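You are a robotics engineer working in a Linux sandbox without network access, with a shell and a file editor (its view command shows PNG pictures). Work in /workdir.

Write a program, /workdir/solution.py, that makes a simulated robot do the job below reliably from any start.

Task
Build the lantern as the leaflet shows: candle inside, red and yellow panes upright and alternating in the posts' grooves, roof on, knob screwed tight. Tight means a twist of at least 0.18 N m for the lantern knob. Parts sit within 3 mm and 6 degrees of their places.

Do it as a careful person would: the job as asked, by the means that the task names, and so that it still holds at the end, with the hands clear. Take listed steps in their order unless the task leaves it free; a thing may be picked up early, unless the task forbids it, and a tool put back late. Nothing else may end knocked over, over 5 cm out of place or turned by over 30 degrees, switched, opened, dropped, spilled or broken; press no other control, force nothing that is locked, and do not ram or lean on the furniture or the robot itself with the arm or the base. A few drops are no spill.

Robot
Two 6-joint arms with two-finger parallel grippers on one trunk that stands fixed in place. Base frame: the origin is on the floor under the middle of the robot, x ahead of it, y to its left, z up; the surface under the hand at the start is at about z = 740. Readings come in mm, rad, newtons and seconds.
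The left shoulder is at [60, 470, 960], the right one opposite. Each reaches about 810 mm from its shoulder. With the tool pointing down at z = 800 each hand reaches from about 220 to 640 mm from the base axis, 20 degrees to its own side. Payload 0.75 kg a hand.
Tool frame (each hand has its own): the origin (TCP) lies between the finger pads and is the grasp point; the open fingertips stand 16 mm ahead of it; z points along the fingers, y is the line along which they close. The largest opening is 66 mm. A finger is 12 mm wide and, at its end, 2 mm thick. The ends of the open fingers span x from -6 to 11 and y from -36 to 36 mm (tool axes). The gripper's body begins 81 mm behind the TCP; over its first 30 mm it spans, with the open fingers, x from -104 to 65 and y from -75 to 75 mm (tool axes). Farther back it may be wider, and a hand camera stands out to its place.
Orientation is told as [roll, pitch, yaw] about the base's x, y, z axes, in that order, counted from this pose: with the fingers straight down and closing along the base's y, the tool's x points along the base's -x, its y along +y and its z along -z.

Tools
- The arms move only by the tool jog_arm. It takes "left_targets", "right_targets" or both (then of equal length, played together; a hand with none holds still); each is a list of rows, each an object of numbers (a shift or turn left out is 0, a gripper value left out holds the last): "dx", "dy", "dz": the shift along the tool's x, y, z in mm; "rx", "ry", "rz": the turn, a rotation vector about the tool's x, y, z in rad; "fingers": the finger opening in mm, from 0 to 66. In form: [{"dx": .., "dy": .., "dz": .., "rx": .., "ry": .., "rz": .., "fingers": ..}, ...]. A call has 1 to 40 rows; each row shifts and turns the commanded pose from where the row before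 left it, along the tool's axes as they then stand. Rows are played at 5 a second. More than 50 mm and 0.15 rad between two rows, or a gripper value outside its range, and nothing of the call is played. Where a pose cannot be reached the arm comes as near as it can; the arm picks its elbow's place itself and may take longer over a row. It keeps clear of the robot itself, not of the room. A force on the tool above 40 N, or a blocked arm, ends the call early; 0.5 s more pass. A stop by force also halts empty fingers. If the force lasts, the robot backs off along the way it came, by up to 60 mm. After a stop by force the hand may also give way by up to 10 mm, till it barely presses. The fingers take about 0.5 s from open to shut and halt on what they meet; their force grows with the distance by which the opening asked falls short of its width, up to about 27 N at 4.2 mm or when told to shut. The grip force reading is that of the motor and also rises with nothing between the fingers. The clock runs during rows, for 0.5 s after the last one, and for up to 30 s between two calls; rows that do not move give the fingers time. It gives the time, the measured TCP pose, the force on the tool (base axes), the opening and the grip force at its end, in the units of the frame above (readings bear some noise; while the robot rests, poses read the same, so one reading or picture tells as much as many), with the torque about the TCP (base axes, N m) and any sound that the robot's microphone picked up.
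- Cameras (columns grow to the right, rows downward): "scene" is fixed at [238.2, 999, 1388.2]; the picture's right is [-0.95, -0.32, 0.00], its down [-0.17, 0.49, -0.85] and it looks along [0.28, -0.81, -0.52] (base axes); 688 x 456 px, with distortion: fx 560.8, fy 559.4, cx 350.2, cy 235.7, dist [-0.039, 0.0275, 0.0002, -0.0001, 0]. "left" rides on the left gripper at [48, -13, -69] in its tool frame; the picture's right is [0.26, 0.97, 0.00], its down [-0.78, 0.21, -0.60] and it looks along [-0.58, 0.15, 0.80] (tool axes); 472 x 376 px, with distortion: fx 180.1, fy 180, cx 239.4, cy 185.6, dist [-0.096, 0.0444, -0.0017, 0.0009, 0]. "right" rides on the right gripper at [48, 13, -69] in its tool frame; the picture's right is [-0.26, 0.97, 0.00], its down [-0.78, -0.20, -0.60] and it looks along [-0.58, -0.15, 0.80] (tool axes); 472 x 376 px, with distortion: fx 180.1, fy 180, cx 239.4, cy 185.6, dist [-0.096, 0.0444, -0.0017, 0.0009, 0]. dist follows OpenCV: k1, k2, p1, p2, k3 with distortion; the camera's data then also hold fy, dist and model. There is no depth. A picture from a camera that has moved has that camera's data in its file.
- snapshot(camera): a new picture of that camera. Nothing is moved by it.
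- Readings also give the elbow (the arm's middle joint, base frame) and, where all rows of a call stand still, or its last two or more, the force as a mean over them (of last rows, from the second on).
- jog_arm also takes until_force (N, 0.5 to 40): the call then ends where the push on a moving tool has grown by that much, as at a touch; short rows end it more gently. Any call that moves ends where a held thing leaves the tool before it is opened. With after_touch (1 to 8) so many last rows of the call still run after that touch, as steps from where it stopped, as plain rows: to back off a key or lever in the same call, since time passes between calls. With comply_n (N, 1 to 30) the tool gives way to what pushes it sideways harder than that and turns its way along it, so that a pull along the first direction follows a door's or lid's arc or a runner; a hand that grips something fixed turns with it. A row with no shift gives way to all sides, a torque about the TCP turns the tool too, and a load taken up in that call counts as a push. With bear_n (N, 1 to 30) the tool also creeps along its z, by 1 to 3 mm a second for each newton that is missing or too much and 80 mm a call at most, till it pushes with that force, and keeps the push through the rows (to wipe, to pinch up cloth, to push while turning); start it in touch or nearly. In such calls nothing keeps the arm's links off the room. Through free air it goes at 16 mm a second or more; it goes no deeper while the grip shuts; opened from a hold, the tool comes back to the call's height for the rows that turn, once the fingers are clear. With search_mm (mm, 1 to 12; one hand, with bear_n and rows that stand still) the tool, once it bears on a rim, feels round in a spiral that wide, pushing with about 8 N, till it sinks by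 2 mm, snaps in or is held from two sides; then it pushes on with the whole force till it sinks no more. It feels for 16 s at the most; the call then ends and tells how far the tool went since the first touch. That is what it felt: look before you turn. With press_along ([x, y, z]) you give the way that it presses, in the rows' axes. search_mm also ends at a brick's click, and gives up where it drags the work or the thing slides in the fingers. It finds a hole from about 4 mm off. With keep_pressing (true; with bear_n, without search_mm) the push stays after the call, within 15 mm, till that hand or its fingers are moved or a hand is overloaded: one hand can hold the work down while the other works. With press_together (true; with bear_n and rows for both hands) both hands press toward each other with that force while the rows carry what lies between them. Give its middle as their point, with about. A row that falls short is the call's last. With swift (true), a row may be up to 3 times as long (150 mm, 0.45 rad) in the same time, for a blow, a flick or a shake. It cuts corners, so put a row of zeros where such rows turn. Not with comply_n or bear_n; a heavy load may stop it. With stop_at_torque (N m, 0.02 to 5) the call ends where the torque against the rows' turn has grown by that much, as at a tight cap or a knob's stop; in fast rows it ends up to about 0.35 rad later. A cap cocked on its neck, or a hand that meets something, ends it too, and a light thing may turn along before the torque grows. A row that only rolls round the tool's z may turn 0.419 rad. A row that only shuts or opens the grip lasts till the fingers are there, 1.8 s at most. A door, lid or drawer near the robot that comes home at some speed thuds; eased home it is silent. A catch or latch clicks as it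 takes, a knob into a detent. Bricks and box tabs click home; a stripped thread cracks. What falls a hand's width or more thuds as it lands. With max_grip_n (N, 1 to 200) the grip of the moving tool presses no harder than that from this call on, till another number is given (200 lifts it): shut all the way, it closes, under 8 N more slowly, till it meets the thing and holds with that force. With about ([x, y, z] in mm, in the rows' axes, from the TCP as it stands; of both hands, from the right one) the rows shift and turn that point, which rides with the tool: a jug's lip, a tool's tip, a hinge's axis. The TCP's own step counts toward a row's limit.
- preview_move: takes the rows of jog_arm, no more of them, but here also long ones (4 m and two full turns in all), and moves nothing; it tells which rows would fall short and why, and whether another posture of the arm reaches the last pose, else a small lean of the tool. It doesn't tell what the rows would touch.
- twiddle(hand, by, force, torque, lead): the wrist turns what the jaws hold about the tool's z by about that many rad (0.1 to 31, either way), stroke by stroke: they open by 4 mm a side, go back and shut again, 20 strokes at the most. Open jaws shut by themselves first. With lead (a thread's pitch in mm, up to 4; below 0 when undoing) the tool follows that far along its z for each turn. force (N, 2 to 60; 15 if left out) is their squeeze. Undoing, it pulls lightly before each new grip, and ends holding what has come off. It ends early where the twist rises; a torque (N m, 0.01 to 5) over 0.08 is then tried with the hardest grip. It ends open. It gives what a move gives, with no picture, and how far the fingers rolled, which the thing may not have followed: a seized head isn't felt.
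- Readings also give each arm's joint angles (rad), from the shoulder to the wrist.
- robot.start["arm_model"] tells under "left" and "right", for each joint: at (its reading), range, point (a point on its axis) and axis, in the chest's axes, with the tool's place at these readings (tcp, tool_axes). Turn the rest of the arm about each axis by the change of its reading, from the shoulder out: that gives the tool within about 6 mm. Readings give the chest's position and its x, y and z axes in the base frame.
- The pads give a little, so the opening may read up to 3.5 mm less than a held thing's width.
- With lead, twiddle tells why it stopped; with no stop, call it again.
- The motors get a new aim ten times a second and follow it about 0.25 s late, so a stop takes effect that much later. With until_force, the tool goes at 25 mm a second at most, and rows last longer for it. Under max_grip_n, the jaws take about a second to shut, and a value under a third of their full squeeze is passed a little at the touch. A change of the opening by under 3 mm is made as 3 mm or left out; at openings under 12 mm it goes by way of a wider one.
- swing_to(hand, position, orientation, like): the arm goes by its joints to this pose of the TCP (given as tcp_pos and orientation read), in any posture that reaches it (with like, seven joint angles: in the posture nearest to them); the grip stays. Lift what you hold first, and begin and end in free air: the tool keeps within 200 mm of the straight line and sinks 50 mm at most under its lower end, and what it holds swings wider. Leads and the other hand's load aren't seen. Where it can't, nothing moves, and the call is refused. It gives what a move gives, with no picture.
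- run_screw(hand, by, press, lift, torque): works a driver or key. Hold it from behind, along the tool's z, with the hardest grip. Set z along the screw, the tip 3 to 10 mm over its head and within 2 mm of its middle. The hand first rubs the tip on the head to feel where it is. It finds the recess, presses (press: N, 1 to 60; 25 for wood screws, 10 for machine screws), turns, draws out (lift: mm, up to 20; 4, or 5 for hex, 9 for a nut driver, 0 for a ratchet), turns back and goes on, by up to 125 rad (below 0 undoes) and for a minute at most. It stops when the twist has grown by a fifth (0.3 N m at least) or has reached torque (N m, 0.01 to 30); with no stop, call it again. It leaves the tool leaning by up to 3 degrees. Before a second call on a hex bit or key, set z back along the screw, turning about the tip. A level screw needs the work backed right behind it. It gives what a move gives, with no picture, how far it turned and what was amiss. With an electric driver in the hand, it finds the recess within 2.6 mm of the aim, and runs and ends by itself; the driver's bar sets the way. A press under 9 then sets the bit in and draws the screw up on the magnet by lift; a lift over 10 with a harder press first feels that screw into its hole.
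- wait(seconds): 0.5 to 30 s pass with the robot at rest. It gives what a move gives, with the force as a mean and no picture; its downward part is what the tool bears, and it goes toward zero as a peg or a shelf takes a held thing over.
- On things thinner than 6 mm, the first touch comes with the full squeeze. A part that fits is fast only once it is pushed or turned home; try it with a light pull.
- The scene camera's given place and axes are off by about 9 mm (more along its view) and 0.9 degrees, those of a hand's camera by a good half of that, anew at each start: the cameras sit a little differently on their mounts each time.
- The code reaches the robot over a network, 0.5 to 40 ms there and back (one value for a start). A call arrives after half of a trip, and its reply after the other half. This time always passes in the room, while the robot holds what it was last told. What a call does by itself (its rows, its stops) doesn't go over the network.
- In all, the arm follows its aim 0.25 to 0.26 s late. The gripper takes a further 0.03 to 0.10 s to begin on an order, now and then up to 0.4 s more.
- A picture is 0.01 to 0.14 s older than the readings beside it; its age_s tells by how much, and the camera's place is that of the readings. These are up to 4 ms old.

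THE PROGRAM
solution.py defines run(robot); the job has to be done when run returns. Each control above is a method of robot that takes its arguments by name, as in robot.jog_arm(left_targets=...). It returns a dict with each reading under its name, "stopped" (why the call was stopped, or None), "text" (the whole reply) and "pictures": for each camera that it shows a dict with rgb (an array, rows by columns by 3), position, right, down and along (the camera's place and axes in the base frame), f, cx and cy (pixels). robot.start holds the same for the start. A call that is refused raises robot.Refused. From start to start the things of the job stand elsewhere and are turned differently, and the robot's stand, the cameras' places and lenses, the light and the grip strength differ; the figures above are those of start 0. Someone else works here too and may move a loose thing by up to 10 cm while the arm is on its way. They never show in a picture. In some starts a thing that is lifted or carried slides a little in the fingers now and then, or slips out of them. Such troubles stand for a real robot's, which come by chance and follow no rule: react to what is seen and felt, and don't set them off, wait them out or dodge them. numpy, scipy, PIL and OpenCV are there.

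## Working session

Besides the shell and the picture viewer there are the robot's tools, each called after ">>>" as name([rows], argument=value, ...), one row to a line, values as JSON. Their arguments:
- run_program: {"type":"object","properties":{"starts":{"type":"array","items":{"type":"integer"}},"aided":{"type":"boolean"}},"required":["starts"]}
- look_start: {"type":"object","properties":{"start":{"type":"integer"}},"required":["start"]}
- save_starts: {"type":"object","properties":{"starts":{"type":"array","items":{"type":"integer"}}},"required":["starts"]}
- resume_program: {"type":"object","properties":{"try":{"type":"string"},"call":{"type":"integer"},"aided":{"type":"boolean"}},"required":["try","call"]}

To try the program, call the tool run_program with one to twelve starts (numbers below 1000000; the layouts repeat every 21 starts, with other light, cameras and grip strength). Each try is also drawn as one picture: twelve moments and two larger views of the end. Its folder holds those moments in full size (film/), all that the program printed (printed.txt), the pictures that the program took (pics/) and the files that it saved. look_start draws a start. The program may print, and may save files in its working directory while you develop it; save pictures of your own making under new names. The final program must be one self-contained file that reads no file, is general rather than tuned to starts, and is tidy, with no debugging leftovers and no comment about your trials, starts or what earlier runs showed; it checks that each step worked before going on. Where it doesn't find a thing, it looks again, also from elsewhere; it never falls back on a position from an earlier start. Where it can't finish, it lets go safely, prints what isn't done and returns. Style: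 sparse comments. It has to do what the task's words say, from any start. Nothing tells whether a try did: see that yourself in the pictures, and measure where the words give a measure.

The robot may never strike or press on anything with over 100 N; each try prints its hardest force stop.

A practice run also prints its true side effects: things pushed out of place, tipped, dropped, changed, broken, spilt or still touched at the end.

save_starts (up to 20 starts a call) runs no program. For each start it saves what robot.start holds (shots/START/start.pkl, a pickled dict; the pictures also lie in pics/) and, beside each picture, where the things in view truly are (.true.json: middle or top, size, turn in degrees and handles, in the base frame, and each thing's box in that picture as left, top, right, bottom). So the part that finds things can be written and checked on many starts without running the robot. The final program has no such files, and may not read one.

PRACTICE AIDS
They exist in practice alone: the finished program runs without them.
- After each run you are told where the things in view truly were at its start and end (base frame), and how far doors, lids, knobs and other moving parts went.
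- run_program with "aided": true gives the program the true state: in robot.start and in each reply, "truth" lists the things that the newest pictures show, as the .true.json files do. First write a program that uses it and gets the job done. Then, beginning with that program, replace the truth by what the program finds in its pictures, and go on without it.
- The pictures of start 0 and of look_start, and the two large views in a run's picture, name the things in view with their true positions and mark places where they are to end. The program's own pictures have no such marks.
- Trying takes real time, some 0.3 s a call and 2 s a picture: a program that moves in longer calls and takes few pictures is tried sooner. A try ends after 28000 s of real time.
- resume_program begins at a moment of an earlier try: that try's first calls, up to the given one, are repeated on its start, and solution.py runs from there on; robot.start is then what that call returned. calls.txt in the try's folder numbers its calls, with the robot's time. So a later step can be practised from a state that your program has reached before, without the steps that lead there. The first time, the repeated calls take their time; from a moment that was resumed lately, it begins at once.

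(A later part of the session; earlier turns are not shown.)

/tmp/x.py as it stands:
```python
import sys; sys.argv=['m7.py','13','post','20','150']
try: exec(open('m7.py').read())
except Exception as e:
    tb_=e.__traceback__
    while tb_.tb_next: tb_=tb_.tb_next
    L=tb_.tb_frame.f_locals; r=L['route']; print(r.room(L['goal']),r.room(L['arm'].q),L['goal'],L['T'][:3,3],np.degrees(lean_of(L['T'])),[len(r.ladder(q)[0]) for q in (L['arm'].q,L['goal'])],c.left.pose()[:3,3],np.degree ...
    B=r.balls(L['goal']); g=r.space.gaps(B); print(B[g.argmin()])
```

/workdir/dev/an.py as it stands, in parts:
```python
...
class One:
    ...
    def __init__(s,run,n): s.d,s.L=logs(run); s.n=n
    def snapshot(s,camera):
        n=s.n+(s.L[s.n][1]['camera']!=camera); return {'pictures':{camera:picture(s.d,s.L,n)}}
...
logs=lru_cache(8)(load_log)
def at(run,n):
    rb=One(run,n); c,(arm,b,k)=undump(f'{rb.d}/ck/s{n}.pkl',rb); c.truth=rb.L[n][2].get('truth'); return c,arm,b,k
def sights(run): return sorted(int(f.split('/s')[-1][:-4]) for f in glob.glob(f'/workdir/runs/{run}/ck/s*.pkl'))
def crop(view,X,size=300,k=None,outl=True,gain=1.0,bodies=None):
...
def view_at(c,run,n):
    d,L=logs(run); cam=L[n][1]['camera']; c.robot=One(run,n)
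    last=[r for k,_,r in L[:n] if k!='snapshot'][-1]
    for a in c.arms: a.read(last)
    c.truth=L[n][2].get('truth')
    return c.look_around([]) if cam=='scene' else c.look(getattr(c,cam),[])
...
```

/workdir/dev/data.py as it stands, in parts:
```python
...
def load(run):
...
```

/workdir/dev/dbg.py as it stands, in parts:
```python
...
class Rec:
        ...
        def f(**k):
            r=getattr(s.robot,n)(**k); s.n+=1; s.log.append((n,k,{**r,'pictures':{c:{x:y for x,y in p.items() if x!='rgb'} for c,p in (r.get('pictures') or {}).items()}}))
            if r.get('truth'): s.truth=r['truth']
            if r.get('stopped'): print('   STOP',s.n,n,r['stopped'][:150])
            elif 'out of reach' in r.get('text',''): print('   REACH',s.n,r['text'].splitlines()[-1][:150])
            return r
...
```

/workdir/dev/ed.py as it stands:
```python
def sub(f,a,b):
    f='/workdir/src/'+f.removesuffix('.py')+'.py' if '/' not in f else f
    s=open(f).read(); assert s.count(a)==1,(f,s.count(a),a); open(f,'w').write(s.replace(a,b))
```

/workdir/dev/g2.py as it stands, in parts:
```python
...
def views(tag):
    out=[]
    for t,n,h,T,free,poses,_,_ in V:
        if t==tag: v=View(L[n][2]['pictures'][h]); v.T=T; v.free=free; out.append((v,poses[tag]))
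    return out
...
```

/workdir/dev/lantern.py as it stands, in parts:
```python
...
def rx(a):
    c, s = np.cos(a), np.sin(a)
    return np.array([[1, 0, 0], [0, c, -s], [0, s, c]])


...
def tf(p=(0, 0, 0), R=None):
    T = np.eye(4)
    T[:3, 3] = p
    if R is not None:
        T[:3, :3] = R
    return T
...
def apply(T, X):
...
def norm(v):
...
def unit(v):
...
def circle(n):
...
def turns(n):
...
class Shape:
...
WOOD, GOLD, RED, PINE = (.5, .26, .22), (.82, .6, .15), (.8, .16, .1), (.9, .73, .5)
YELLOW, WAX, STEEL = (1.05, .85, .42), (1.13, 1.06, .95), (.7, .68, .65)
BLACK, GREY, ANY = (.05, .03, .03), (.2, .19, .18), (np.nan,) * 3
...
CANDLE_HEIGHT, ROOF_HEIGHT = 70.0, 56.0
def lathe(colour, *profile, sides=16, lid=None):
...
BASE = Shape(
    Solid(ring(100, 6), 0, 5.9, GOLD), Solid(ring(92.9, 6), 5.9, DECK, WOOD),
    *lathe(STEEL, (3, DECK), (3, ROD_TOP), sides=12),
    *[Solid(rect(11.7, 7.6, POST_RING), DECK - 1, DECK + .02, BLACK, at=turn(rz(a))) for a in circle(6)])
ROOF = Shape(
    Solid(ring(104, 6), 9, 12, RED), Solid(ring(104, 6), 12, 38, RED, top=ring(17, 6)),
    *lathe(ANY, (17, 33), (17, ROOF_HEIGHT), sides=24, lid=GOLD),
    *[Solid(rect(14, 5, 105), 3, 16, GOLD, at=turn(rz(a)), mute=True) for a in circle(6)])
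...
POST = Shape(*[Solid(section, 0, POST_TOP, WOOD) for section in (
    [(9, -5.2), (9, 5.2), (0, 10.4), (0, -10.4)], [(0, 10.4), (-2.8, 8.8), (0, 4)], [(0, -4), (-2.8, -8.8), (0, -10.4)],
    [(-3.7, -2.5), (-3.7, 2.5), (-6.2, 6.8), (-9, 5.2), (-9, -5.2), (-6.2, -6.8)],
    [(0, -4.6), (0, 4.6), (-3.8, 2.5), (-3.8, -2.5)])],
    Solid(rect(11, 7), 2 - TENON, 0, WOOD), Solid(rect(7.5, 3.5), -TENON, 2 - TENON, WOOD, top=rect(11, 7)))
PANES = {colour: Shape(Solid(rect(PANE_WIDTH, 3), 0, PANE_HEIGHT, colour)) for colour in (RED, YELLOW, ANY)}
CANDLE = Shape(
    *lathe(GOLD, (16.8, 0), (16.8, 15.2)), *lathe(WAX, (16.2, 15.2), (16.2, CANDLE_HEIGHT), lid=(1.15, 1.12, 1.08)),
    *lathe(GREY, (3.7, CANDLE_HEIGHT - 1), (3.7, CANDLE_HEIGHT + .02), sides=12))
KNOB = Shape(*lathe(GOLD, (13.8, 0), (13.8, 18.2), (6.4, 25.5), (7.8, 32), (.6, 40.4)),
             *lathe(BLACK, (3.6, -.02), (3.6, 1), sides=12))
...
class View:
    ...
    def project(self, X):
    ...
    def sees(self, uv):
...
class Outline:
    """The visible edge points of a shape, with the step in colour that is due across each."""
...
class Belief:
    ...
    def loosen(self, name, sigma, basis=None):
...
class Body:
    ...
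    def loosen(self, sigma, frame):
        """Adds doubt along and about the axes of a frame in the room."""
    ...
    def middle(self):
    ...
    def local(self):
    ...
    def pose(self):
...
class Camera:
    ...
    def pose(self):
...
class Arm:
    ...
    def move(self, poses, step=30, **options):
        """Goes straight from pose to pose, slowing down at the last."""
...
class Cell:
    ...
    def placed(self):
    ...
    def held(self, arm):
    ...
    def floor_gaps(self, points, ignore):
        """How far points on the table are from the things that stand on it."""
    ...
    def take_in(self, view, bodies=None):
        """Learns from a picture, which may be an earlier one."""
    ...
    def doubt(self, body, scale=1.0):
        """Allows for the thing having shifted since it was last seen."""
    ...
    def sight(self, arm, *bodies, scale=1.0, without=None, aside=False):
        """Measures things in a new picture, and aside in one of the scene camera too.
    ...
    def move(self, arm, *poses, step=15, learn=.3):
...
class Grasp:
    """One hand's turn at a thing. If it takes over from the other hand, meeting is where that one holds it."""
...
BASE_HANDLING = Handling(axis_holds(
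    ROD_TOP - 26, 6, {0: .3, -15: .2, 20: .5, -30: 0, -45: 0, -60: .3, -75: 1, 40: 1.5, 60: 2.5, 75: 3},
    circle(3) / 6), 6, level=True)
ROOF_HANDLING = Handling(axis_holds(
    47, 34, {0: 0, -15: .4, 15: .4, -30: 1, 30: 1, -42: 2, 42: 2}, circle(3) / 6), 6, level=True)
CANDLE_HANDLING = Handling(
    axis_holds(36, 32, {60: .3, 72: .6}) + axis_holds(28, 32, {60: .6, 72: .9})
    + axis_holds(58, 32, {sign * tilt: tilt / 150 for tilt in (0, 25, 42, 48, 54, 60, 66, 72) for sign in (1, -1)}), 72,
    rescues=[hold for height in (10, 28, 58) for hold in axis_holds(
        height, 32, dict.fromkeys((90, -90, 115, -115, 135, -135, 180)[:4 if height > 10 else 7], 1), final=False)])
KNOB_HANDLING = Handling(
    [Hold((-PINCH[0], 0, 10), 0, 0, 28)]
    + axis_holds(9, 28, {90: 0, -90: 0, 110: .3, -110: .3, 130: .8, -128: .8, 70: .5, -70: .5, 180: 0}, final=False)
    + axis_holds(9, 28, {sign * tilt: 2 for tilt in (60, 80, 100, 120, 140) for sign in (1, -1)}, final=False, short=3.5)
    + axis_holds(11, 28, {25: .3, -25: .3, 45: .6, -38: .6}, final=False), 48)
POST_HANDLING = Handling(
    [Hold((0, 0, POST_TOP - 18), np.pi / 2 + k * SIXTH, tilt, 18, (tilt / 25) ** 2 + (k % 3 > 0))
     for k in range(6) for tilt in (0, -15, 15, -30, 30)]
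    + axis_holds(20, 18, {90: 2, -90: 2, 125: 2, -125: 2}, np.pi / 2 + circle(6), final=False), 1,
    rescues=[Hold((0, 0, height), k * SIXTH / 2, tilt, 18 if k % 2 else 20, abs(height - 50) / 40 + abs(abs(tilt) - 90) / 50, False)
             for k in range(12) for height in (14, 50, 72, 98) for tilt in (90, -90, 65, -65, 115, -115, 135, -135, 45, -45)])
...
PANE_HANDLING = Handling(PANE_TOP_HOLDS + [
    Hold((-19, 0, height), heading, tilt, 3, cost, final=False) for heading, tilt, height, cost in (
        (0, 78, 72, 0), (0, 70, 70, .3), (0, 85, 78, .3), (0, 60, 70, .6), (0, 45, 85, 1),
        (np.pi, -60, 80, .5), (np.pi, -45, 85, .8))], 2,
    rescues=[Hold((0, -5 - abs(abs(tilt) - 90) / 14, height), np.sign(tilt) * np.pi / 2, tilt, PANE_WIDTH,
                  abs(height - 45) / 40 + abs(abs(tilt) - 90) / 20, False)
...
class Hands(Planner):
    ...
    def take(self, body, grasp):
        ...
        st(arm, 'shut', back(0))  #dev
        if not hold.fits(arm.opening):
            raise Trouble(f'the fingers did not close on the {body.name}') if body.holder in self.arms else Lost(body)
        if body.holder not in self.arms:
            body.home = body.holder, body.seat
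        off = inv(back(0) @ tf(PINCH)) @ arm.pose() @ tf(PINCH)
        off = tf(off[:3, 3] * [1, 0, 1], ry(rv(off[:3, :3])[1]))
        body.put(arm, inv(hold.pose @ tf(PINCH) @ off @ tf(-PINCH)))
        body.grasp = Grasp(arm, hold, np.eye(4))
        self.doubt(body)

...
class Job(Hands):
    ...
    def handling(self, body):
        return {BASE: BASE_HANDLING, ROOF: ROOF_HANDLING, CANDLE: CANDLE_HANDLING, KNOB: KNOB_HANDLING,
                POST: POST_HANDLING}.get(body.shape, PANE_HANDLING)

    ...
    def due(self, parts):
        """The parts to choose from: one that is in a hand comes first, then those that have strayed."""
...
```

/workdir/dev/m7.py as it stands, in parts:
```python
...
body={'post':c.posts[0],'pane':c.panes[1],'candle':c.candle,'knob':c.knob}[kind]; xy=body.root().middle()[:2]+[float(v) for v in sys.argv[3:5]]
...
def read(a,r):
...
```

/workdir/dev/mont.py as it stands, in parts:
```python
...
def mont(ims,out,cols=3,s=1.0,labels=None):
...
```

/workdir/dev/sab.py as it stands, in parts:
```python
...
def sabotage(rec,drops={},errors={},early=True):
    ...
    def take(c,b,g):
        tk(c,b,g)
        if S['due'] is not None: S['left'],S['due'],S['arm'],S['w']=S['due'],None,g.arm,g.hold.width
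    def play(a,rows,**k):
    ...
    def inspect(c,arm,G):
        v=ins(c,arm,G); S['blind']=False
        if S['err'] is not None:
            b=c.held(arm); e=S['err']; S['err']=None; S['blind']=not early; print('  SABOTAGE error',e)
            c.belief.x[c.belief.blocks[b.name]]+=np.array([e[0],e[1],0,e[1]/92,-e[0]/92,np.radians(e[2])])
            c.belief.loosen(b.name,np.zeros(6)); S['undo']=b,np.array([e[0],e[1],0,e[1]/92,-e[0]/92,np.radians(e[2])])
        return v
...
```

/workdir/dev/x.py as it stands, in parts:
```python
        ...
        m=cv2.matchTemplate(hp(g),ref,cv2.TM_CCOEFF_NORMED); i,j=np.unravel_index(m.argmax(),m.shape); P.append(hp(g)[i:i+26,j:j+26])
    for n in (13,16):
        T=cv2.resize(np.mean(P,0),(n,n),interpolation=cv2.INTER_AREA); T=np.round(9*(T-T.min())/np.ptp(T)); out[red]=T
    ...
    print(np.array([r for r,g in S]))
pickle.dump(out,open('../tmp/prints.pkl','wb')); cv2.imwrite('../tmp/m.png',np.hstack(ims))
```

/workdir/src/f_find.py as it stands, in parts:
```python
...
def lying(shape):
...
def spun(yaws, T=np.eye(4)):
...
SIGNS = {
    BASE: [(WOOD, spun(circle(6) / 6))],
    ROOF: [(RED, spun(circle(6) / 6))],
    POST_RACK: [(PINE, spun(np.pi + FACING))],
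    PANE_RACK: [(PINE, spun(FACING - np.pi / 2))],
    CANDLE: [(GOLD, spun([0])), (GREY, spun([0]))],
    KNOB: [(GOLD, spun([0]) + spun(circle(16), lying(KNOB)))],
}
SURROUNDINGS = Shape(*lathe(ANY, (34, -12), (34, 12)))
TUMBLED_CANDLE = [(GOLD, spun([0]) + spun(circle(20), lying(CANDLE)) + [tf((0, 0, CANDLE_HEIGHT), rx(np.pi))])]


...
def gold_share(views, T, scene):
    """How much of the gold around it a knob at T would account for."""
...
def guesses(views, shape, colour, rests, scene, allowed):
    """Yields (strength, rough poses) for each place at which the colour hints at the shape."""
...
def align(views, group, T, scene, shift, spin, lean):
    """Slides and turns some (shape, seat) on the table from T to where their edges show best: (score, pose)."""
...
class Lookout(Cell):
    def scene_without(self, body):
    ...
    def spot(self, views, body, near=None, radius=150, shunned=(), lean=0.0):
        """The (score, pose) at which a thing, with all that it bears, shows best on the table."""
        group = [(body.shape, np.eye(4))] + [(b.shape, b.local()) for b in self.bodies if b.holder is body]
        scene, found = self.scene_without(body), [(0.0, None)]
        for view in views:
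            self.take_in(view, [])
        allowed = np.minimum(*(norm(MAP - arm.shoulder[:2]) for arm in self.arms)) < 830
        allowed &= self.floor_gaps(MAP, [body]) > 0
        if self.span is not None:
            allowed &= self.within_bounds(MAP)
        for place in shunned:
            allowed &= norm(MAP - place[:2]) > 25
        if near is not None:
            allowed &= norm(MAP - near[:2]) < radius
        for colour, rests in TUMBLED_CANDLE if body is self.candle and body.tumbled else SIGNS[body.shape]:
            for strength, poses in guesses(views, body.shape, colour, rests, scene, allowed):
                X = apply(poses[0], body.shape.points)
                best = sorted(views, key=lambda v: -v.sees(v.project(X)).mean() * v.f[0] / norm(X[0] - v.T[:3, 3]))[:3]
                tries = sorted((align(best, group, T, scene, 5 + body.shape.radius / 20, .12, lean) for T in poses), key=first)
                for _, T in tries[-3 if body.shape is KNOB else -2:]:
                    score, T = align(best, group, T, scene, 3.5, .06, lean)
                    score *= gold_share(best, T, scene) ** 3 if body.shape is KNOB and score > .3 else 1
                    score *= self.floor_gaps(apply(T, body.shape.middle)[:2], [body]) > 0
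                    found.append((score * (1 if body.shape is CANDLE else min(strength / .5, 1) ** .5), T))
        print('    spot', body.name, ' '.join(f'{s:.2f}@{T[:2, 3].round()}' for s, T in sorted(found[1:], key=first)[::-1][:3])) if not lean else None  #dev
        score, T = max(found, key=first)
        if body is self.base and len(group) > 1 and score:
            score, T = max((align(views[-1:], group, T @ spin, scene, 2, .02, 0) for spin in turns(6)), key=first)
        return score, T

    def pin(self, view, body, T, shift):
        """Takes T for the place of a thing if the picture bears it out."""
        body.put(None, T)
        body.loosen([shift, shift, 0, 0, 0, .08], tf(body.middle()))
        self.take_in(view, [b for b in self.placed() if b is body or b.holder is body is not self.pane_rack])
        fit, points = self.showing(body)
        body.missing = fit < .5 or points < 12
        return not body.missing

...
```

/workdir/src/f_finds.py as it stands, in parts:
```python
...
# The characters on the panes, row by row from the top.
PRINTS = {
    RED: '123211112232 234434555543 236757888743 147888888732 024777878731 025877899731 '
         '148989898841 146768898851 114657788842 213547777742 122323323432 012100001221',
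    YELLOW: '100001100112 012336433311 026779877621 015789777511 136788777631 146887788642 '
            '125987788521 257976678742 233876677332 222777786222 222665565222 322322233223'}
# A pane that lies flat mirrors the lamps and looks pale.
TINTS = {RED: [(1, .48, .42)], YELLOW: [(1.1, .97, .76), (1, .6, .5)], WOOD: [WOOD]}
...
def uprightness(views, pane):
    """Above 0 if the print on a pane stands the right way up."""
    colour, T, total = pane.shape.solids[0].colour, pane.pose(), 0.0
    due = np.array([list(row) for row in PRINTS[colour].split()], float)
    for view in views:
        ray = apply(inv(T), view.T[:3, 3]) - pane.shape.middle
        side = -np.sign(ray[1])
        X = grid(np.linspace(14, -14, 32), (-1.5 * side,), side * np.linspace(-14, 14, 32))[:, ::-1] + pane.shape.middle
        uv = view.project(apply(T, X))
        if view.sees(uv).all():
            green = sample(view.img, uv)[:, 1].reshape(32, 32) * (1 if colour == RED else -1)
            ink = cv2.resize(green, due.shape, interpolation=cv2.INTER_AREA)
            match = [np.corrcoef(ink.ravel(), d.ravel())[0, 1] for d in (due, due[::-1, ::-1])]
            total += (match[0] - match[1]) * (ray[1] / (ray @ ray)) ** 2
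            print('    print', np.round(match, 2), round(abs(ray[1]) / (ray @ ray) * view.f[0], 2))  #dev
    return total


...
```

```bash
cd /workdir/dev; sed -i 's/for n in (13,16)/for n in (13,)/' x.py; python3 x.py > /dev/null; python3 - <<'E'
import pickle,numpy as np
from ed import sub
P=pickle.load(open('../tmp/prints.pkl','rb')); R={k:[''.join(str(int(x)) for x in r) for r in T] for k,T in P.items()}
s=open('/workdir/src/f_finds.py').read(); a=s.index('PRINTS = {'); b=s.index('# A pane that lies flat')
s=s[:a]+f"""PRINTS = {{
    RED: '{' '.join(R[True][:7])} '
         '{' '.join(R[True][7:])}',
    YELLOW: '{' '.join(R[False][:7])} '
            '{' '.join(R[False][7:])}'}}
"""+s[b:]
open('/workdir/src/f_finds.py','w').write(s)
sub('f_finds',"due = np.array([list(row) for row in PRINTS[colour].split()], float)","due = cv2.resize(np.array([list(row) for row in PRINTS[colour].split()], np.float32), (26, 26))")
sub('f_finds','''            ink = cv2.resize(green, due.shape, interpolation=cv2.INTER_AREA)
            match = [np.corrcoef(ink.ravel(), d.ravel())[0, 1] for d in (due, due[::-1, ::-1])]
''','''            ink = green - cv2.GaussianBlur(green, (0, 0), 2.5)
            match = [cv2.matchTemplate(ink, d, cv2.TM_CCOEFF_NORMED).max() for d in (due, cv2.flip(due, -1))]
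''')
sub('b_shapes','''CANDLE = Shape(
    *lathe(GOLD, (16.8, 0), (16.8, 15.2)), *lathe(WAX, (16.2, 15.2), (16.2, CANDLE_HEIGHT), lid=(1.15, 1.12, 1.08)),
    *lathe(GREY, (3.7, CANDLE_HEIGHT - 1), (3.7, CANDLE_HEIGHT + .02), sides=12))
''','''CANDLE, LYING_CANDLE = [Shape(
    *lathe(GOLD, (16.8, 0), (16.8, 15.2)), *lathe(side, (16.2, 15.2), (16.2, CANDLE_HEIGHT), lid=lid),
    *lathe(GREY, (3.7, CANDLE_HEIGHT - 1), (3.7, CANDLE_HEIGHT + .02), sides=12))
    for side, lid in (((1.13, 1.06, .95), (1.15, 1.12, 1.08)), ((1.3, 1.24, 1.15), (.85, .78, .68)))]
''')
sub('b_shapes','YELLOW, WAX, STEEL = (1.05, .85, .42), (1.13, 1.06, .95), (.7, .68, .65)','YELLOW, STEEL = (1.05, .85, .42), (.7, .68, .65)')
sub('f_find','''TUMBLED_CANDLE = [(GOLD, spun([0]) + spun(circle(20), lying(CANDLE)) + [tf((0, 0, CANDLE_HEIGHT), rx(np.pi))])]
''','')
sub('f_find','''    KNOB: [(GOLD''','''    LYING_CANDLE: [(GOLD, spun(circle(20), lying(CANDLE)))],
    KNOB: [(GOLD''')
s=open('/workdir/src/f_find.py').read(); a=s.index('        for colour, rests in TUMBLED'); b=s.index('    def pin(self')
s=s[:a]+'''        shapes = [CANDLE, LYING_CANDLE] if body is self.candle and body.tumbled else [body.shape]
        for shape, colour, rests in [(shape, *sign) for shape in shapes for sign in SIGNS[shape]]:
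            group = [(shape, np.eye(4))] + [(b.shape, b.local()) for b in self.bodies if b.holder is body]
            for strength, poses in guesses(views, shape, colour, rests, scene, allowed):
                X = apply(poses[0], shape.points)
                best = sorted(views, key=lambda v: -v.sees(v.project(X)).mean() * v.f[0] / norm(X[0] - v.T[:3, 3]))[:3]
                tries = sorted((align(best, group, T, scene, 5 + shape.radius / 20, .12, lean) for T in poses), key=first)
                for _, T in tries[-3 if shape is KNOB else -2:]:
                    score, T = align(best, group, T, scene, 3.5, .06, lean)
                    score *= gold_share(best, T, scene) ** 3 if shape is KNOB and score > .3 else 1
                    score *= self.floor_gaps(apply(T, shape.middle)[:2], [body]) > 0
                    found.append((score * (1 if body is self.candle else min(strength / .5, 1) ** .5), T, shape))
        print('    spot', body.name, ' '.join(f'{s:.2f}@{T[:2, 3].round()}' for s, T, _ in sorted(found[1:], key=first)[::-1][:3])) if not lean else None  #dev
        score, T, body.shape = max(found, key=first)
        if body is self.base and len(group) > 1 and score:
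            score, T = max((align(views[-1:], group, T @ spin, scene, 2, .02, 0) for spin in turns(6)), key=first)
        return score, T

'''+s[b:]
s=s.replace('''        group = [(body.shape, np.eye(4))] + [(b.shape, b.local()) for b in self.bodies if b.holder is body]
        scene, found = self.scene_without(body), [(0.0, None)]''','''        scene, found = self.scene_without(body), [(0.0, None, body.shape)]''')
open('/workdir/src/f_find.py','w').write(s)
sub('i_job','''        return {BASE: BASE_HANDLING, ROOF: ROOF_HANDLING, CANDLE: CANDLE_HANDLING, KNOB: KNOB_HANDLING,
                POST: POST_HANDLING}.get(body.shape, PANE_HANDLING)''','''        return {self.base: BASE_HANDLING, self.roof: ROOF_HANDLING, self.candle: CANDLE_HANDLING,
                self.knob: KNOB_HANDLING}.get(body, POST_HANDLING if body in self.posts else PANE_HANDLING)''')
sub('h_skills','''        body.grasp = Grasp(arm, hold, np.eye(4))
''','''        body.grasp, body.shape = Grasp(arm, hold, np.eye(4)), CANDLE if body is self.candle else body.shape
''')
# sabotage: drop at the inspection / hover pose
sub('/workdir/dev/sab.py',"        if S['due'] is not None: S['left']","        if isinstance(S['due'],int): S['left']")
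sub('/workdir/dev/sab.py',"        v=ins(c,arm,G); S['blind']=False\n","""        v=ins(c,arm,G); S['blind']=False
        if S['due']=='i':
            S['due']=None; S['left'],S['arm'],S['w']=1,arm,c.held(arm).grasp.hold.width; c.move(arm,tf((0,12,-20))@arm.pose())
""")
E
cat > scen.py <<'E'
SCEN={
 7:dict(drops={('post',1):'i',('pane',2):'i',('post',4):'i'}),
 11:dict(drops={('pane',1):'i',('pane',4):'i',('knob',1):9}),
 13:dict(drops={('post',1):12,('pane',2):'i'}),
 15:dict(drops={('post',6):'i',('pane',1):22,('knob',1):14}),
 17:dict(drops={('candle',1):22,('post',3):25,('pane',6):'i'}),
 19:dict(drops={('post',2):'i',('pane',1):8,('pane',5):28,('roof',1):16}),
}
E
cd .. ; python3 dev/build.py; cd dev; (timeout 560 python3 m7.py 13 pane -20 -210 > ../tmp/a.txt 2>&1 & timeout 560 python3 m7.py 18 candle -20 -60 > ../tmp/b.txt 2>&1; wait); tail -n 2 ../tmp/a.txt ../tmp/b.txt | cut -c1-150;  timeout 200 python3 m7.py 13 post 20 150 2>&1 | tail -1; grep -n "WAX" ../src/*.py
```

```text
==> ../tmp/a.txt <==
    lean 0.1:0.97/34 0.1:1.00/57 0.0:0.00/0 0.1:0.97/68 0.4:1.00/13 0.2:1.00/104
holder base 19

==> ../tmp/b.txt <==
   seated candle [-0.2  0.1 -0.1] 1.00/162
holder base 51
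holder base 22
```

>>> run_program(starts=[7,11,13,15,17,19], aided=true)

```text
start 7: the program ran to its end; ended at 1563 s after 516 calls; force stops 0; side effects: none; picture: runs/031_start7/film.png
truly, at the start (base frame, mm): lantern base middle [632.0, -113.0, 840.0], turned 81.0 degrees; battery candle middle [342.0, -133.0, 775.0], turned 167.0 degrees; lantern post middle [359.0, 394.0, 811.0], turned 176.0 degrees; lantern post middle [355.0, 339.0, 811.0], turned 176.0 degrees; lantern post middle [352.0, 284.0, 811.0], turned 176.0 degrees; lantern post middle [409.0, 390.0, 811.0], turned 176.0 degrees; lantern post middle [405.0, 335.0, 811.0], turned 176.0 degrees; lantern post middle [402.0, 280.0, 811.0], turned 176.0 degrees; yellow lantern pane middle [404.0, -50.0, 802.0], turned -92.0 degrees; red lantern pane middle [401.0, -143.0, 802.0], turned -92.0 degrees; yellow lantern pane middle [399.0, -236.0, 802.0], turned -92.0 degrees; red lantern pane middle [468.0, -52.0, 802.0], turned -92.0 degrees; yellow lantern pane middle [465.0, -145.0, 802.0], turned -92.0 degrees; red lantern pane middle [463.0, -238.0, 802.0], turned -92.0 degrees; lantern roof middle [606.0, 158.0, 768.0], turned -103.0 degrees; lantern knob middle [595.0, -351.0, 754.0], turned 68.0 degrees
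truly, at the end (base frame, mm): lantern base middle [386.0, 119.0, 840.0], turned 143.0 degrees; battery candle middle [386.0, 119.0, 805.0], turned -99.0 degrees; lantern post middle [359.0, 394.0, 811.0], turned 176.0 degrees; lantern post middle [522.0, 166.0, 765.0], turned -134.0 degrees; lantern post middle [409.0, 390.0, 811.0], turned 176.0 degrees; lantern post middle [405.0, 335.0, 811.0], turned 176.0 degrees; lantern post middle [401.0, 280.0, 811.0], turned 176.0 degrees; yellow lantern pane middle [404.0, -50.0, 802.0], turned -92.0 degrees; red lantern pane middle [401.0, -143.0, 802.0], turned -92.0 degrees; yellow lantern pane middle [399.0, -236.0, 802.0], turned -92.0 degrees; red lantern pane middle [468.0, -52.0, 802.0], turned -92.0 degrees; yellow lantern pane middle [465.0, -145.0, 802.0], turned -92.0 degrees; red lantern pane middle [463.0, -238.0, 802.0], turned -92.0 degrees; lantern roof middle [606.0, 158.0, 768.0], turned -103.0 degrees; lantern knob middle [595.0, -351.0, 754.0], turned 68.0 degrees; post holder middle [380.0, 337.0, 752.0], turned -94.0 degrees
  TROUBLE 462 the post 2 cannot be found @recover/recover/find_fallen
  TROUBLE 514 the post 2 cannot be found @recover/recover/find_fallen
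Not done: posts, panes, roof, knob, tightening; the post 2 cannot be found.
END n=516 t=1563.5 cpu=320

start 11: the program ran to its end; ended at 1827 s after 705 calls; force stops 0; side effects: none; picture: runs/031_start11/film.png
truly, at the start (base frame, mm): lantern base middle [527.0, 123.0, 840.0], turned 177.0 degrees; battery candle middle [382.0, -131.0, 775.0], turned -89.0 degrees; lantern post middle [400.0, 403.0, 811.0], turned 178.0 degrees; lantern post middle [398.0, 348.0, 811.0], turned 178.0 degrees; lantern post middle [396.0, 293.0, 811.0], turned 178.0 degrees; lantern post middle [450.0, 401.0, 811.0], turned 178.0 degrees; lantern post middle [448.0, 346.0, 811.0], turned 178.0 degrees; lantern post middle [446.0, 291.0, 811.0], turned 178.0 degrees; yellow lantern pane middle [500.0, -96.0, 802.0], turned -104.0 degrees; red lantern pane middle [478.0, -187.0, 802.0], turned -104.0 degrees; yellow lantern pane middle [456.0, -277.0, 802.0], turned -104.0 degrees; red lantern pane middle [562.0, -112.0, 802.0], turned -104.0 degrees; yellow lantern pane middle [540.0, -202.0, 802.0], turned -104.0 degrees; red lantern pane middle [518.0, -292.0, 802.0], turned -104.0 degrees; lantern roof middle [608.0, 379.0, 768.0], turned -93.0 degrees; lantern knob middle [707.0, -224.0, 754.0], turned 29.0 degrees
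truly, at the end (base frame, mm): lantern base middle [433.0, 135.0, 840.0], turned -161.0 degrees; lantern post middle [365.0, 111.0, 817.0], turned -161.0 degrees; lantern post middle [487.0, 87.0, 817.0], turned -41.0 degrees; lantern post middle [419.0, 64.0, 817.0], turned -99.0 degrees; yellow lantern pane middle [453.0, 76.0, 824.0], turned 19.0 degrees; red lantern pane middle [391.0, 88.0, 824.0], turned -40.0 degrees; lantern roof middle [433.0, 135.0, 900.0], turned -101.0 degrees; lantern knob middle [713.0, -222.0, 752.0], turned 25.0 degrees; post holder middle [422.0, 347.0, 752.0], turned -92.0 degrees
  TROUBLE 695 the knob is not where it was @mount_knob/mount/fit/fetch/fetch/take/take/sight/sight
  TROUBLE 704 the knob is not where it was @mount_knob/mount/fit/fetch/fetch/take/take/sight/sight
Not done: knob, tightening; the knob is not where it was.
END n=705 t=1826.9 cpu=542

start 13: the program ran to its end; ended at 1502 s after 751 calls; force stops 0; side effects: none; picture: runs/031_start13/film.png
truly, at the start (base frame, mm): lantern base middle [524.0, 31.0, 840.0], turned 178.0 degrees; battery candle middle [648.0, -121.0, 775.0], turned 68.0 degrees; lantern post middle [352.0, 303.0, 811.0], turned -165.0 degrees; lantern post middle [367.0, 250.0, 811.0], turned -165.0 degrees; lantern post middle [381.0, 197.0, 811.0], turned -165.0 degrees; lantern post middle [400.0, 317.0, 811.0], turned -165.0 degrees; lantern post middle [415.0, 263.0, 811.0], turned -165.0 degrees; lantern post middle [429.0, 210.0, 811.0], turned -165.0 degrees; yellow lantern pane middle [366.0, -179.0, 802.0], turned -64.0 degrees; red lantern pane middle [407.0, -263.0, 802.0], turned -64.0 degrees; yellow lantern pane middle [447.0, -347.0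, 802.0], turned -64.0 degrees; red lantern pane middle [424.0, -152.0, 802.0], turned -64.0 degrees; yellow lantern pane middle [464.0, -236.0, 802.0], turned -64.0 degrees; red lantern pane middle [505.0, -319.0, 802.0], turned -64.0 degrees; lantern roof middle [606.0, 289.0, 768.0], turned 180.0 degrees; lantern knob middle [625.0, -295.0, 754.0], turned -94.0 degrees
truly, at the end (base frame, mm): lantern base middle [399.0, 63.0, 840.0], turned 130.0 degrees; lantern roof middle [400.0, 63.0, 900.0], turned 130.0 degrees; lantern knob middle [399.0, 63.0, 948.0], turned -166.0 degrees; post holder middle [391.0, 257.0, 752.0], turned -75.0 degrees; pane holder middle [437.0, -249.0, 751.0], turned -64.0 degrees
  TROUBLE 303 the pane 5 is not where it was @mount_pane/fit/insert/push_home/inspect/move/moved
  TROUBLE 339 the pane 5 is not where it was @mount_pane/fit/fetch/fetch/go/moved
  TROUBLE 505 the pane 2 is not where it was @mount_pane/fit/insert
END n=751 t=1502.3 cpu=246

start 15: the program ran to its end; ended at 1136 s after 491 calls; force stops 0; side effects: lantern post4 on the floor; picture: runs/031_start15/film.png
truly, at the start (base frame, mm): lantern base middle [526.0, 251.0, 840.0], turned 168.0 degrees; battery candle middle [633.0, 12.0, 775.0], turned 110.0 degrees; lantern post middle [373.0, 536.0, 811.0], turned 173.0 degrees; lantern post middle [366.0, 482.0, 811.0], turned 173.0 degrees; lantern post middle [358.0, 427.0, 811.0], turned 173.0 degrees; lantern post middle [422.0, 530.0, 811.0], turned 173.0 degrees; lantern post middle [415.0, 475.0, 811.0], turned 173.0 degrees; lantern post middle [408.0, 421.0, 811.0], turned 173.0 degrees; yellow lantern pane middle [416.0, 25.0, 802.0], turned -71.0 degrees; red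 lantern pane middle [447.0, -62.0, 802.0], turned -71.0 degrees; yellow lantern pane middle [478.0, -150.0, 802.0], turned -71.0 degrees; red lantern pane middle [477.0, 46.0, 802.0], turned -71.0 degrees; yellow lantern pane middle [507.0, -41.0, 802.0], turned -71.0 degrees; red lantern pane middle [538.0, -129.0, 802.0], turned -71.0 degrees; lantern roof middle [579.0, 497.0, 768.0], turned 85.0 degrees; lantern knob middle [384.0, -241.0, 754.0], turned -83.0 degrees
truly, at the end (base frame, mm): lantern base middle [451.0, 254.0, 840.0], turned 151.0 degrees; battery candle middle [450.0, 254.0, 805.0], turned 53.0 degrees; lantern post middle [514.0, 220.0, 817.0], turned -29.0 degrees; lantern post middle [449.0, 326.0, 817.0], turned 92.0 degrees; lantern post middle [453.0, 182.0, 817.0], turned -88.0 degrees; lantern post middle [512.0, 292.0, 817.0], turned 31.0 degrees; lantern post middle [250.0, 538.0, 9.0], turned 58.0 degrees; lantern post middle [390.0, 216.0, 817.0], turned -148.0 degrees; yellow lantern pane middle [416.0, 25.0, 802.0], turned -71.0 degrees; red lantern pane middle [447.0, -62.0, 802.0], turned -71.0 degrees; yellow lantern pane middle [478.0, -150.0, 802.0], turned -71.0 degrees; red lantern pane middle [477.0, 46.0, 802.0], turned -71.0 degrees; yellow lantern pane middle [507.0, -41.0, 802.0], turned -71.0 degrees; red lantern pane middle [538.0, -129.0, 802.0], turned -71.0 degrees; lantern roof middle [579.0, 497.0, 768.0], turned 85.0 degrees; lantern knob middle [384.0, -241.0, 754.0], turned -83.0 degrees
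  TROUBLE 447 the post 4 cannot be found @recover/recover/find_fallen
  TROUBLE 490 the post 4 cannot be found @recover/recover/find_fallen
Not done: posts, panes, roof, knob, tightening; the post 4 cannot be found.
END n=491 t=1135.6 cpu=214

start 17: the program ran to its end; ended at 1830 s after 1112 calls; force stops 0; side effects: none; picture: runs/031_start17/film.png
truly, at the start (base frame, mm): lantern base middle [515.0, 185.0, 840.0], turned 69.0 degrees; battery candle middle [520.0, -334.0, 775.0], turned -91.0 degrees; lantern post middle [387.0, 488.0, 811.0], turned 174.0 degrees; lantern post middle [381.0, 433.0, 811.0], turned 174.0 degrees; lantern post middle [375.0, 378.0, 811.0], turned 174.0 degrees; lantern post middle [437.0, 482.0, 811.0], turned 174.0 degrees; lantern post middle [431.0, 427.0, 811.0], turned 174.0 degrees; lantern post middle [425.0, 373.0, 811.0], turned 174.0 degrees; yellow lantern pane middle [405.0, -5.0, 802.0], turned -89.0 degrees; red lantern pane middle [406.0, -98.0, 802.0], turned -89.0 degrees; yellow lantern pane middle [408.0, -191.0, 802.0], turned -89.0 degrees; red lantern pane middle [469.0, -4.0, 802.0], turned -89.0 degrees; yellow lantern pane middle [470.0, -97.0, 802.0], turned -89.0 degrees; red lantern pane middle [472.0, -190.0, 802.0], turned -89.0 degrees; lantern roof middle [622.0, 470.0, 768.0], turned -100.0 degrees; lantern knob middle [562.0, -105.0, 754.0], turned 87.0 degrees
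truly, at the end (base frame, mm): lantern base middle [433.0, 210.0, 840.0], turned 99.0 degrees; battery candle middle [433.0, 211.0, 805.0], turned -139.0 degrees; lantern post middle [488.0, 256.0, 817.0], turned 42.0 degrees; lantern post middle [421.0, 281.0, 817.0], turned 100.0 degrees; lantern post middle [445.0, 139.0, 817.0], turned -79.0 degrees; lantern post middle [500.0, 185.0, 817.0], turned -23.0 degrees; lantern post middle [365.0, 235.0, 817.0], turned 159.0 degrees; lantern post middle [377.0, 165.0, 817.0], turned -141.0 degrees; yellow lantern pane middle [371.0, 200.0, 824.0], turned 100.0 degrees; red lantern pane middle [573.0, 319.0, 741.0], turned -87.0 degrees; yellow lantern pane middle [408.0, -191.0, 802.0], turned -89.0 degrees; red lantern pane middle [393.0, 258.0, 824.0], turned -141.0 degrees; yellow lantern pane middle [470.0, -96.0, 802.0], turned -89.0 degrees; red lantern pane middle [472.0, -189.0, 802.0], turned -89.0 degrees; lantern roof middle [622.0, 470.0, 768.0], turned -100.0 degrees; lantern knob middle [586.0, -106.0, 755.0], turned -3.0 degrees
  TROUBLE 1031 the pane 1 does not go in @mount_pane/fit/insert/push_home
  TROUBLE 1107 the pane 1 does not go in @mount_pane/fit/insert/push_home
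Not done: panes, roof, knob, tightening; the pane 1 does not go in.
END n=1112 t=1830.3 cpu=373

start 19: the program ran to its end; ended at 1129 s after 511 calls; force stops 1, the hardest at 43 N; side effects: none; picture: runs/031_start19/film.png
truly, at the start (base frame, mm): lantern base middle [465.0, 169.0, 840.0], turned 93.0 degrees; battery candle middle [532.0, -49.0, 775.0], turned -12.0 degrees; lantern post middle [413.0, 450.0, 811.0], turned 159.0 degrees; lantern post middle [393.0, 399.0, 811.0], turned 159.0 degrees; lantern post middle [373.0, 348.0, 811.0], turned 159.0 degrees; lantern post middle [460.0, 432.0, 811.0], turned 159.0 degrees; lantern post middle [440.0, 381.0, 811.0], turned 159.0 degrees; lantern post middle [420.0, 330.0, 811.0], turned 159.0 degrees; yellow lantern pane middle [390.0, -13.0, 802.0], turned -86.0 degrees; red lantern pane middle [396.0, -106.0, 802.0], turned -86.0 degrees; yellow lantern pane middle [402.0, -199.0, 802.0], turned -86.0 degrees; red lantern pane middle [454.0, -9.0, 802.0], turned -86.0 degrees; yellow lantern pane middle [460.0, -102.0, 802.0], turned -86.0 degrees; red lantern pane middle [466.0, -195.0, 802.0], turned -86.0 degrees; lantern roof middle [633.0, 482.0, 768.0], turned -87.0 degrees; lantern knob middle [591.0, -252.0, 754.0], turned 122.0 degrees
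truly, at the end (base frame, mm): lantern base middle [465.0, 169.0, 840.0], turned 93.0 degrees; battery candle middle [466.0, 169.0, 805.0], turned -48.0 degrees; lantern post middle [405.0, 129.0, 817.0], turned -147.0 degrees; lantern post middle [460.0, 241.0, 817.0], turned 93.0 degrees; lantern post middle [469.0, 97.0, 817.0], turned -86.0 degrees; lantern post middle [525.0, 208.0, 817.0], turned 32.0 degrees; lantern post middle [400.0, 201.0, 817.0], turned 151.0 degrees; lantern post middle [529.0, 137.0, 817.0], turned -27.0 degrees; yellow lantern pane middle [340.0, -53.0, 741.0], turned 5.0 degrees; red lantern pane middle [402.0, 165.0, 824.0], turned -86.0 degrees; yellow lantern pane middle [437.0, 113.0, 824.0], turned -27.0 degrees; red lantern pane middle [492.0, 224.0, 824.0], turned -26.0 degrees; yellow lantern pane middle [527.0, 173.0, 824.0], turned -85.0 degrees; red lantern pane middle [500.0, 116.0, 824.0], turned 33.0 degrees; lantern roof middle [633.0, 482.0, 768.0], turned -87.0 degrees; lantern knob middle [591.0, -252.0, 754.0], turned 122.0 degrees
  TROUBLE 509 the pane 0 lies out of reach @mount_pane/fit/bring_within_reach/drag
  TROUBLE 511 the pane 0 lies out of reach @mount_pane/fit/bring_within_reach/drag
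Not done: panes, roof, knob, tightening; the pane 0 lies out of reach.
END n=511 t=None cpu=208
```

```bash
cd /workdir; for s in 11 13 17 19; do echo == $s; sed -n '/SABOTAGE/,$p' runs/031_start$s/out.txt | grep "SABO\|TROUBLE\|pinned\|drag \|STOP" | grep -v "torque" | sed 's/is not where it was/lost/; s/@mount_[a-z]*\/\(mount\/\)\?fit\//@/; s/fetch\/fetch/fetch/; s/take\/take/take/; s/sight\/sight/sight/; s/TROUBLE //; s/ the / /' | tr -s ' ' | cut -c1-64 | head -19 | tr '\n' '|'; echo; done; ls runs/031_start17/pics | wc -l
```

```text
== 11
 SABOTAGE drop 275 1| 275 pane 5 lost @insert/push_home/inspect/move/moved| pinned pane 5 [0.89]| 410 pane 1 lost @insert| SABOTAGE drop 440 1| 440 pane 4 lost @insert/push_home/inspect/move/moved| pinned pane 4 [0.77]| SABOTAGE drop 619 3| 619 knob lost @fetch/go/moved| 632 knob lost @watch| 647 knob lost @mount_knob/mount/shift/fetch/take/sight| 658 knob lost @watch| 667 knob lost @fetch/take/sight| 676 knob lost @fetch/take/sight| 686 knob lost @fetch/take/sight| 695 knob lost @fetch/take/sight| 704 knob lost @fetch/take/sight|
== 13
 SABOTAGE drop 94 6| 94 post 5 lost @insert/push_home/inspect/inspect/go/moved| pinned post 5 [0.89 0.63 0.72 0.68 0.76 0.75 0.78 0.93 0.85 0.8| SABOTAGE drop 303 1| 303 pane 5 lost @insert/push_home/inspect/move/moved| pinned pane 5 [0.97]| STOP 339 jog_arm stopped in row 11 (right hand): held thing lef| 339 pane 5 lost @fetch/go/moved| pinned pane 5 [0.96]| 505 pane 2 lost @insert|
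== 17
 SABOTAGE drop 62 16| 62 candle lost @fetch/go/moved| SABOTAGE drop 174 19| 174 post 0 lost @insert/push_home/inspect/inspect/go/moved| pinned post 0 [0.75 0.55 0.57 0.73 0.7 0.7 0.54 0.84 0.69 0.8 0| 192 knob lost @watch| 471 pane 1 does not go in @insert/push_home| 545 pane 1 does not go in @insert/push_home| 627 pane 1 does not go in @insert/push_home| 709 pane 1 does not go in @insert/push_home| 793 pane 1 does not go in @insert/push_home| 871 pane 1 does not go in @insert/push_home| 951 pane 1 does not go in @insert/push_home| 1031 pane 1 does not go in @insert/push_home| 1107 pane 1 does not go in @insert/push_home|
== 19
 SABOTAGE drop 106 1| 106 post 2 lost @insert/push_home/inspect/move/moved| pinned post 2 [0.74 0.58 0.69 0.73 0.75 0.77 0.6 0.59 0.6 0.4 0| SABOTAGE drop 250 2| 250 pane 0 lost @insert/push_home/inspect/inspect/go/moved| pinned pane 0 [0.68]| STOP 308 jog_arm stopped in row 1 (left hand): force on the too| 310 pane 1 lost @fetch/take| SABOTAGE drop 387 1| STOP 390 jog_arm stopped in row 11 (left hand): arm was blocked| 390 left arm was stopped: stopped in row 11 (left hand): the ar| 423 pane 5 lost @fetch/take| pinned pane 5 [0.9]| 490 pane 5 lost @insert| 497 pane 0 lies out of reach @bring_within_reach/drag| 499 pane 0 lies out of reach @bring_within_reach/drag| 501 pane 0 lies out of reach @bring_within_reach/drag| 503 pane 0 lies out of reach @bring_within_reach/drag| 505 pane 0 lies out of reach @bring_within_reach/drag|
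864
```

```bash
cd /workdir && awk '/fetch pane 1/{f=1} f' runs/031_start17/out.txt | head -24 | tr -s ' ' | cut -c1-90; cd dev; python3 - <<'E'
from an import *
run='031_start17'; S=[n for n in sights(run) if 375<n<425]; ims=[]; lab=[]
for n in S:
    c,arm,b,k=at(run,n)
    if c.panes[1].holder is arm or b[0] is c.panes[1]:
        d,L=logs(run); m=n+bool(k.get('aside')); v=view_at(c,run,m); c.take_in(v); p=c.panes[1]
        v.outlines={p:Outline(v,p.shape,p.pose())}
        ims.append(crop(v,apply(p.pose(),p.shape.corners),240)); lab.append(m)
        if k.get('aside') and len(ims)<4:
            v=view_at(c,run,n); v.outlines={p:Outline(v,p.shape,p.pose())}; ims.append(crop(v,apply(p.pose(),p.shape.corners),240)); lab.append(n)
    if len(ims)>=5: break
mont(ims,'../tmp/m.png',5,1,lab)
E
```

```text
fetch pane 1 3.2 l-25 [497. 227. 769.]
 shut n=394 t=869 err=[ 0.6 0.6 -0.8] w=1.7
 sight ['pane 1'] 1.0 [1.]
 insp inhand=[-2.2 0.3 0.8 0.3 1.1 0.3] fit=1.00/77
 over (0, 0) t=883 tip=[ -0.1 1.2 117.3] rot=[ 0.3 -0.1 0.1] Fz=1.8
 tried t=885 tip=[ -1.6 -1.6 105.9] rot=[-0.2 0.2 -0. ] Fz=2.7
 tried t=886 tip=[-0.6 -0.9 99.6] rot=[ 0.1 -0. -0.1] Fz=2.6
 lean 0.2:0.00/0 0.6:0.00/0 0.3:0.99/31 0.3:0.84/26 0.3:0.00/0 9.5:0.75/78
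 in_grooves False
 sight ['pane 1'] 1.0 [1. 0.98]
 insp inhand=[-2. 0.3 1.2 0.3 1.1 0.3] fit=0.98/77
 over (0, 0) t=896 tip=[ 0.2 1.5 115.2] rot=[ 0.1 -0.1 0.1] Fz=2.1
 over (0, 0) t=898 tip=[ -1. 0.7 118.4] rot=[0.2 0. 0.2] Fz=4.3
 tried t=900 tip=[ -0.4 0.4 107.4] rot=[ 0.2 0.1 -0. ] Fz=3.2
 tried t=902 tip=[ 0. 0.3 100.8] rot=[ 0.2 -0.1 -0.2] Fz=3.8
 lean 0.2:0.00/0 0.6:0.00/0 0.1:0.99/33 0.2:0.86/12 0.3:0.00/0 9.4:0.76/75
 in_grooves False
 sight ['pane 1'] 1.0 [1. 0.98]
 insp inhand=[-1.9 0.3 1.4 0.3 1.2 0.3] fit=0.98/76
 over (0, 1.5) t=912 tip=[ -1.2 1.7 120. ] rot=[0. 0.2 0.1] Fz=1.6
 tried t=914 tip=[ -0.7 1.7 105.9] rot=[-0. 0. 0.1] Fz=2.8
 tried t=915 tip=[-0.6 2.7 99.9] rot=[ 0. 0.1 -0.2] Fz=3.8
 lean 0.2:0.00/0 0.6:0.00/0 0.2:0.99/32 1.6:0.89/9 0.3:0.00/0 9.8:0.75/75
 in_grooves False
```

View /workdir/tmp/m.png

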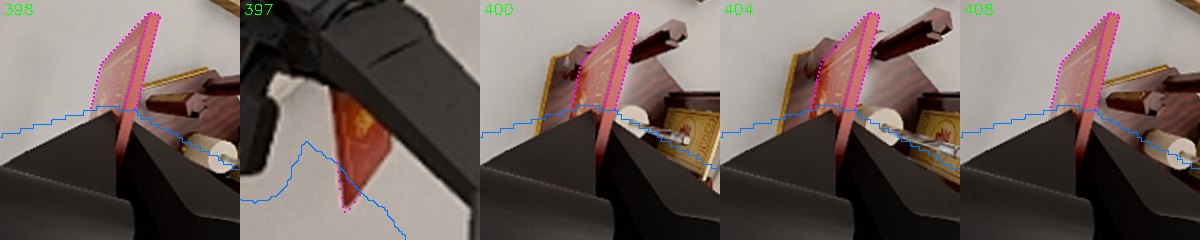

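```bash
cd /workdir/dev; cat > x.py <<'E'
from an import *
def test(c,p,v):
    x,P=c.belief.x.copy(),c.belief.P.copy(); posts=sorted(c.posts,key=lambda q:norm(q.middle()-p.middle()))[:2]; o=[]
    for s in (.012,.035):
        c.belief.x,c.belief.P=x.copy(),P.copy()
        for q in posts: q.loosen([0,0,0,s,s,.05],q.pose())
        c.take_in(v,[b for b in c.placed() if b not in c.panes]); o.append([(POST_TOP*norm(c.belief[q.name][3:5]),q.fit,q.points,(c.base.pose()@q.seat)[:3,:3]@np.cross(c.belief[q.name][3:],UP*112)@unit(q.middle()-p.middle())) for q in posts])
    c.belief.x,c.belief.P=x,P; return np.array(o)
def one(run):
    d,L=logs(run); R=[]
    for n in sights(run):
        c,arm,b,k=at(run,n)
        if b[0] in c.panes and b[0].holder is c.base:
            with contextlib.redirect_stdout(io.StringIO()): v=c.sight(arm,*b)[0]
            R.append((run[2:].replace('start',''),n,test(c,b[0],v)))
            if (run,n)==('030_start1',341):
                for m in range(342,352):
                    if L[m][0]=='snapshot' and L[m][1]['camera']!='scene': v=view_at(c,run,m); c.doubt(c.base); R.append(('W',m,test(c,b[0],v)))
    return R
from multiprocessing import Pool
R=sum(Pool(2).map(one,['030_start1','030_start3','031_start11','031_start13','031_start17','031_start19']),[]); print(len(R))
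for r,n,o in R:
    if o[1,:,0].max()>3.5 or r=='W': print(r,n,' | '.join(f'{o[0,i,0]:.1f}:{o[0,i,1]:.2f} -> {o[1,i,0]:.1f}({o[1,i,3]:.1f}):{o[1,i,1]:.2f}/{o[1,i,2]:.0f}' for i in (0,1)))
E
python3 x.py
```

```text
36
0_1 341 2.5:0.84 -> 8.2(8.0):0.74/66 | 2.6:0.65 -> 0.6(-0.0):0.45/47
W 344 4.1:0.54 -> 4.8(-4.8):0.60/36 | 5.0:0.59 -> 6.5(6.4):0.67/13
W 346 7.4:0.76 -> 8.8(8.4):0.85/44 | 6.5:0.93 -> 6.7(6.5):0.93/76
W 348 3.8:1.00 -> 4.2(4.2):1.00/19 | 4.4:0.51 -> 7.5(7.3):0.66/18
1_11 410 0.3:0.91 -> 0.3(0.3):0.92/74 | 1.4:0.83 -> 5.1(5.0):0.83/40
1_13 505 0.2:0.00 -> 0.2(-0.2):0.00/0 | 8.7:0.68 -> 8.9(8.8):0.72/48
1_19 490 0.3:0.90 -> 0.3(-0.0):0.91/50 | 6.6:0.53 -> 11.8(-9.2):0.69/15
```

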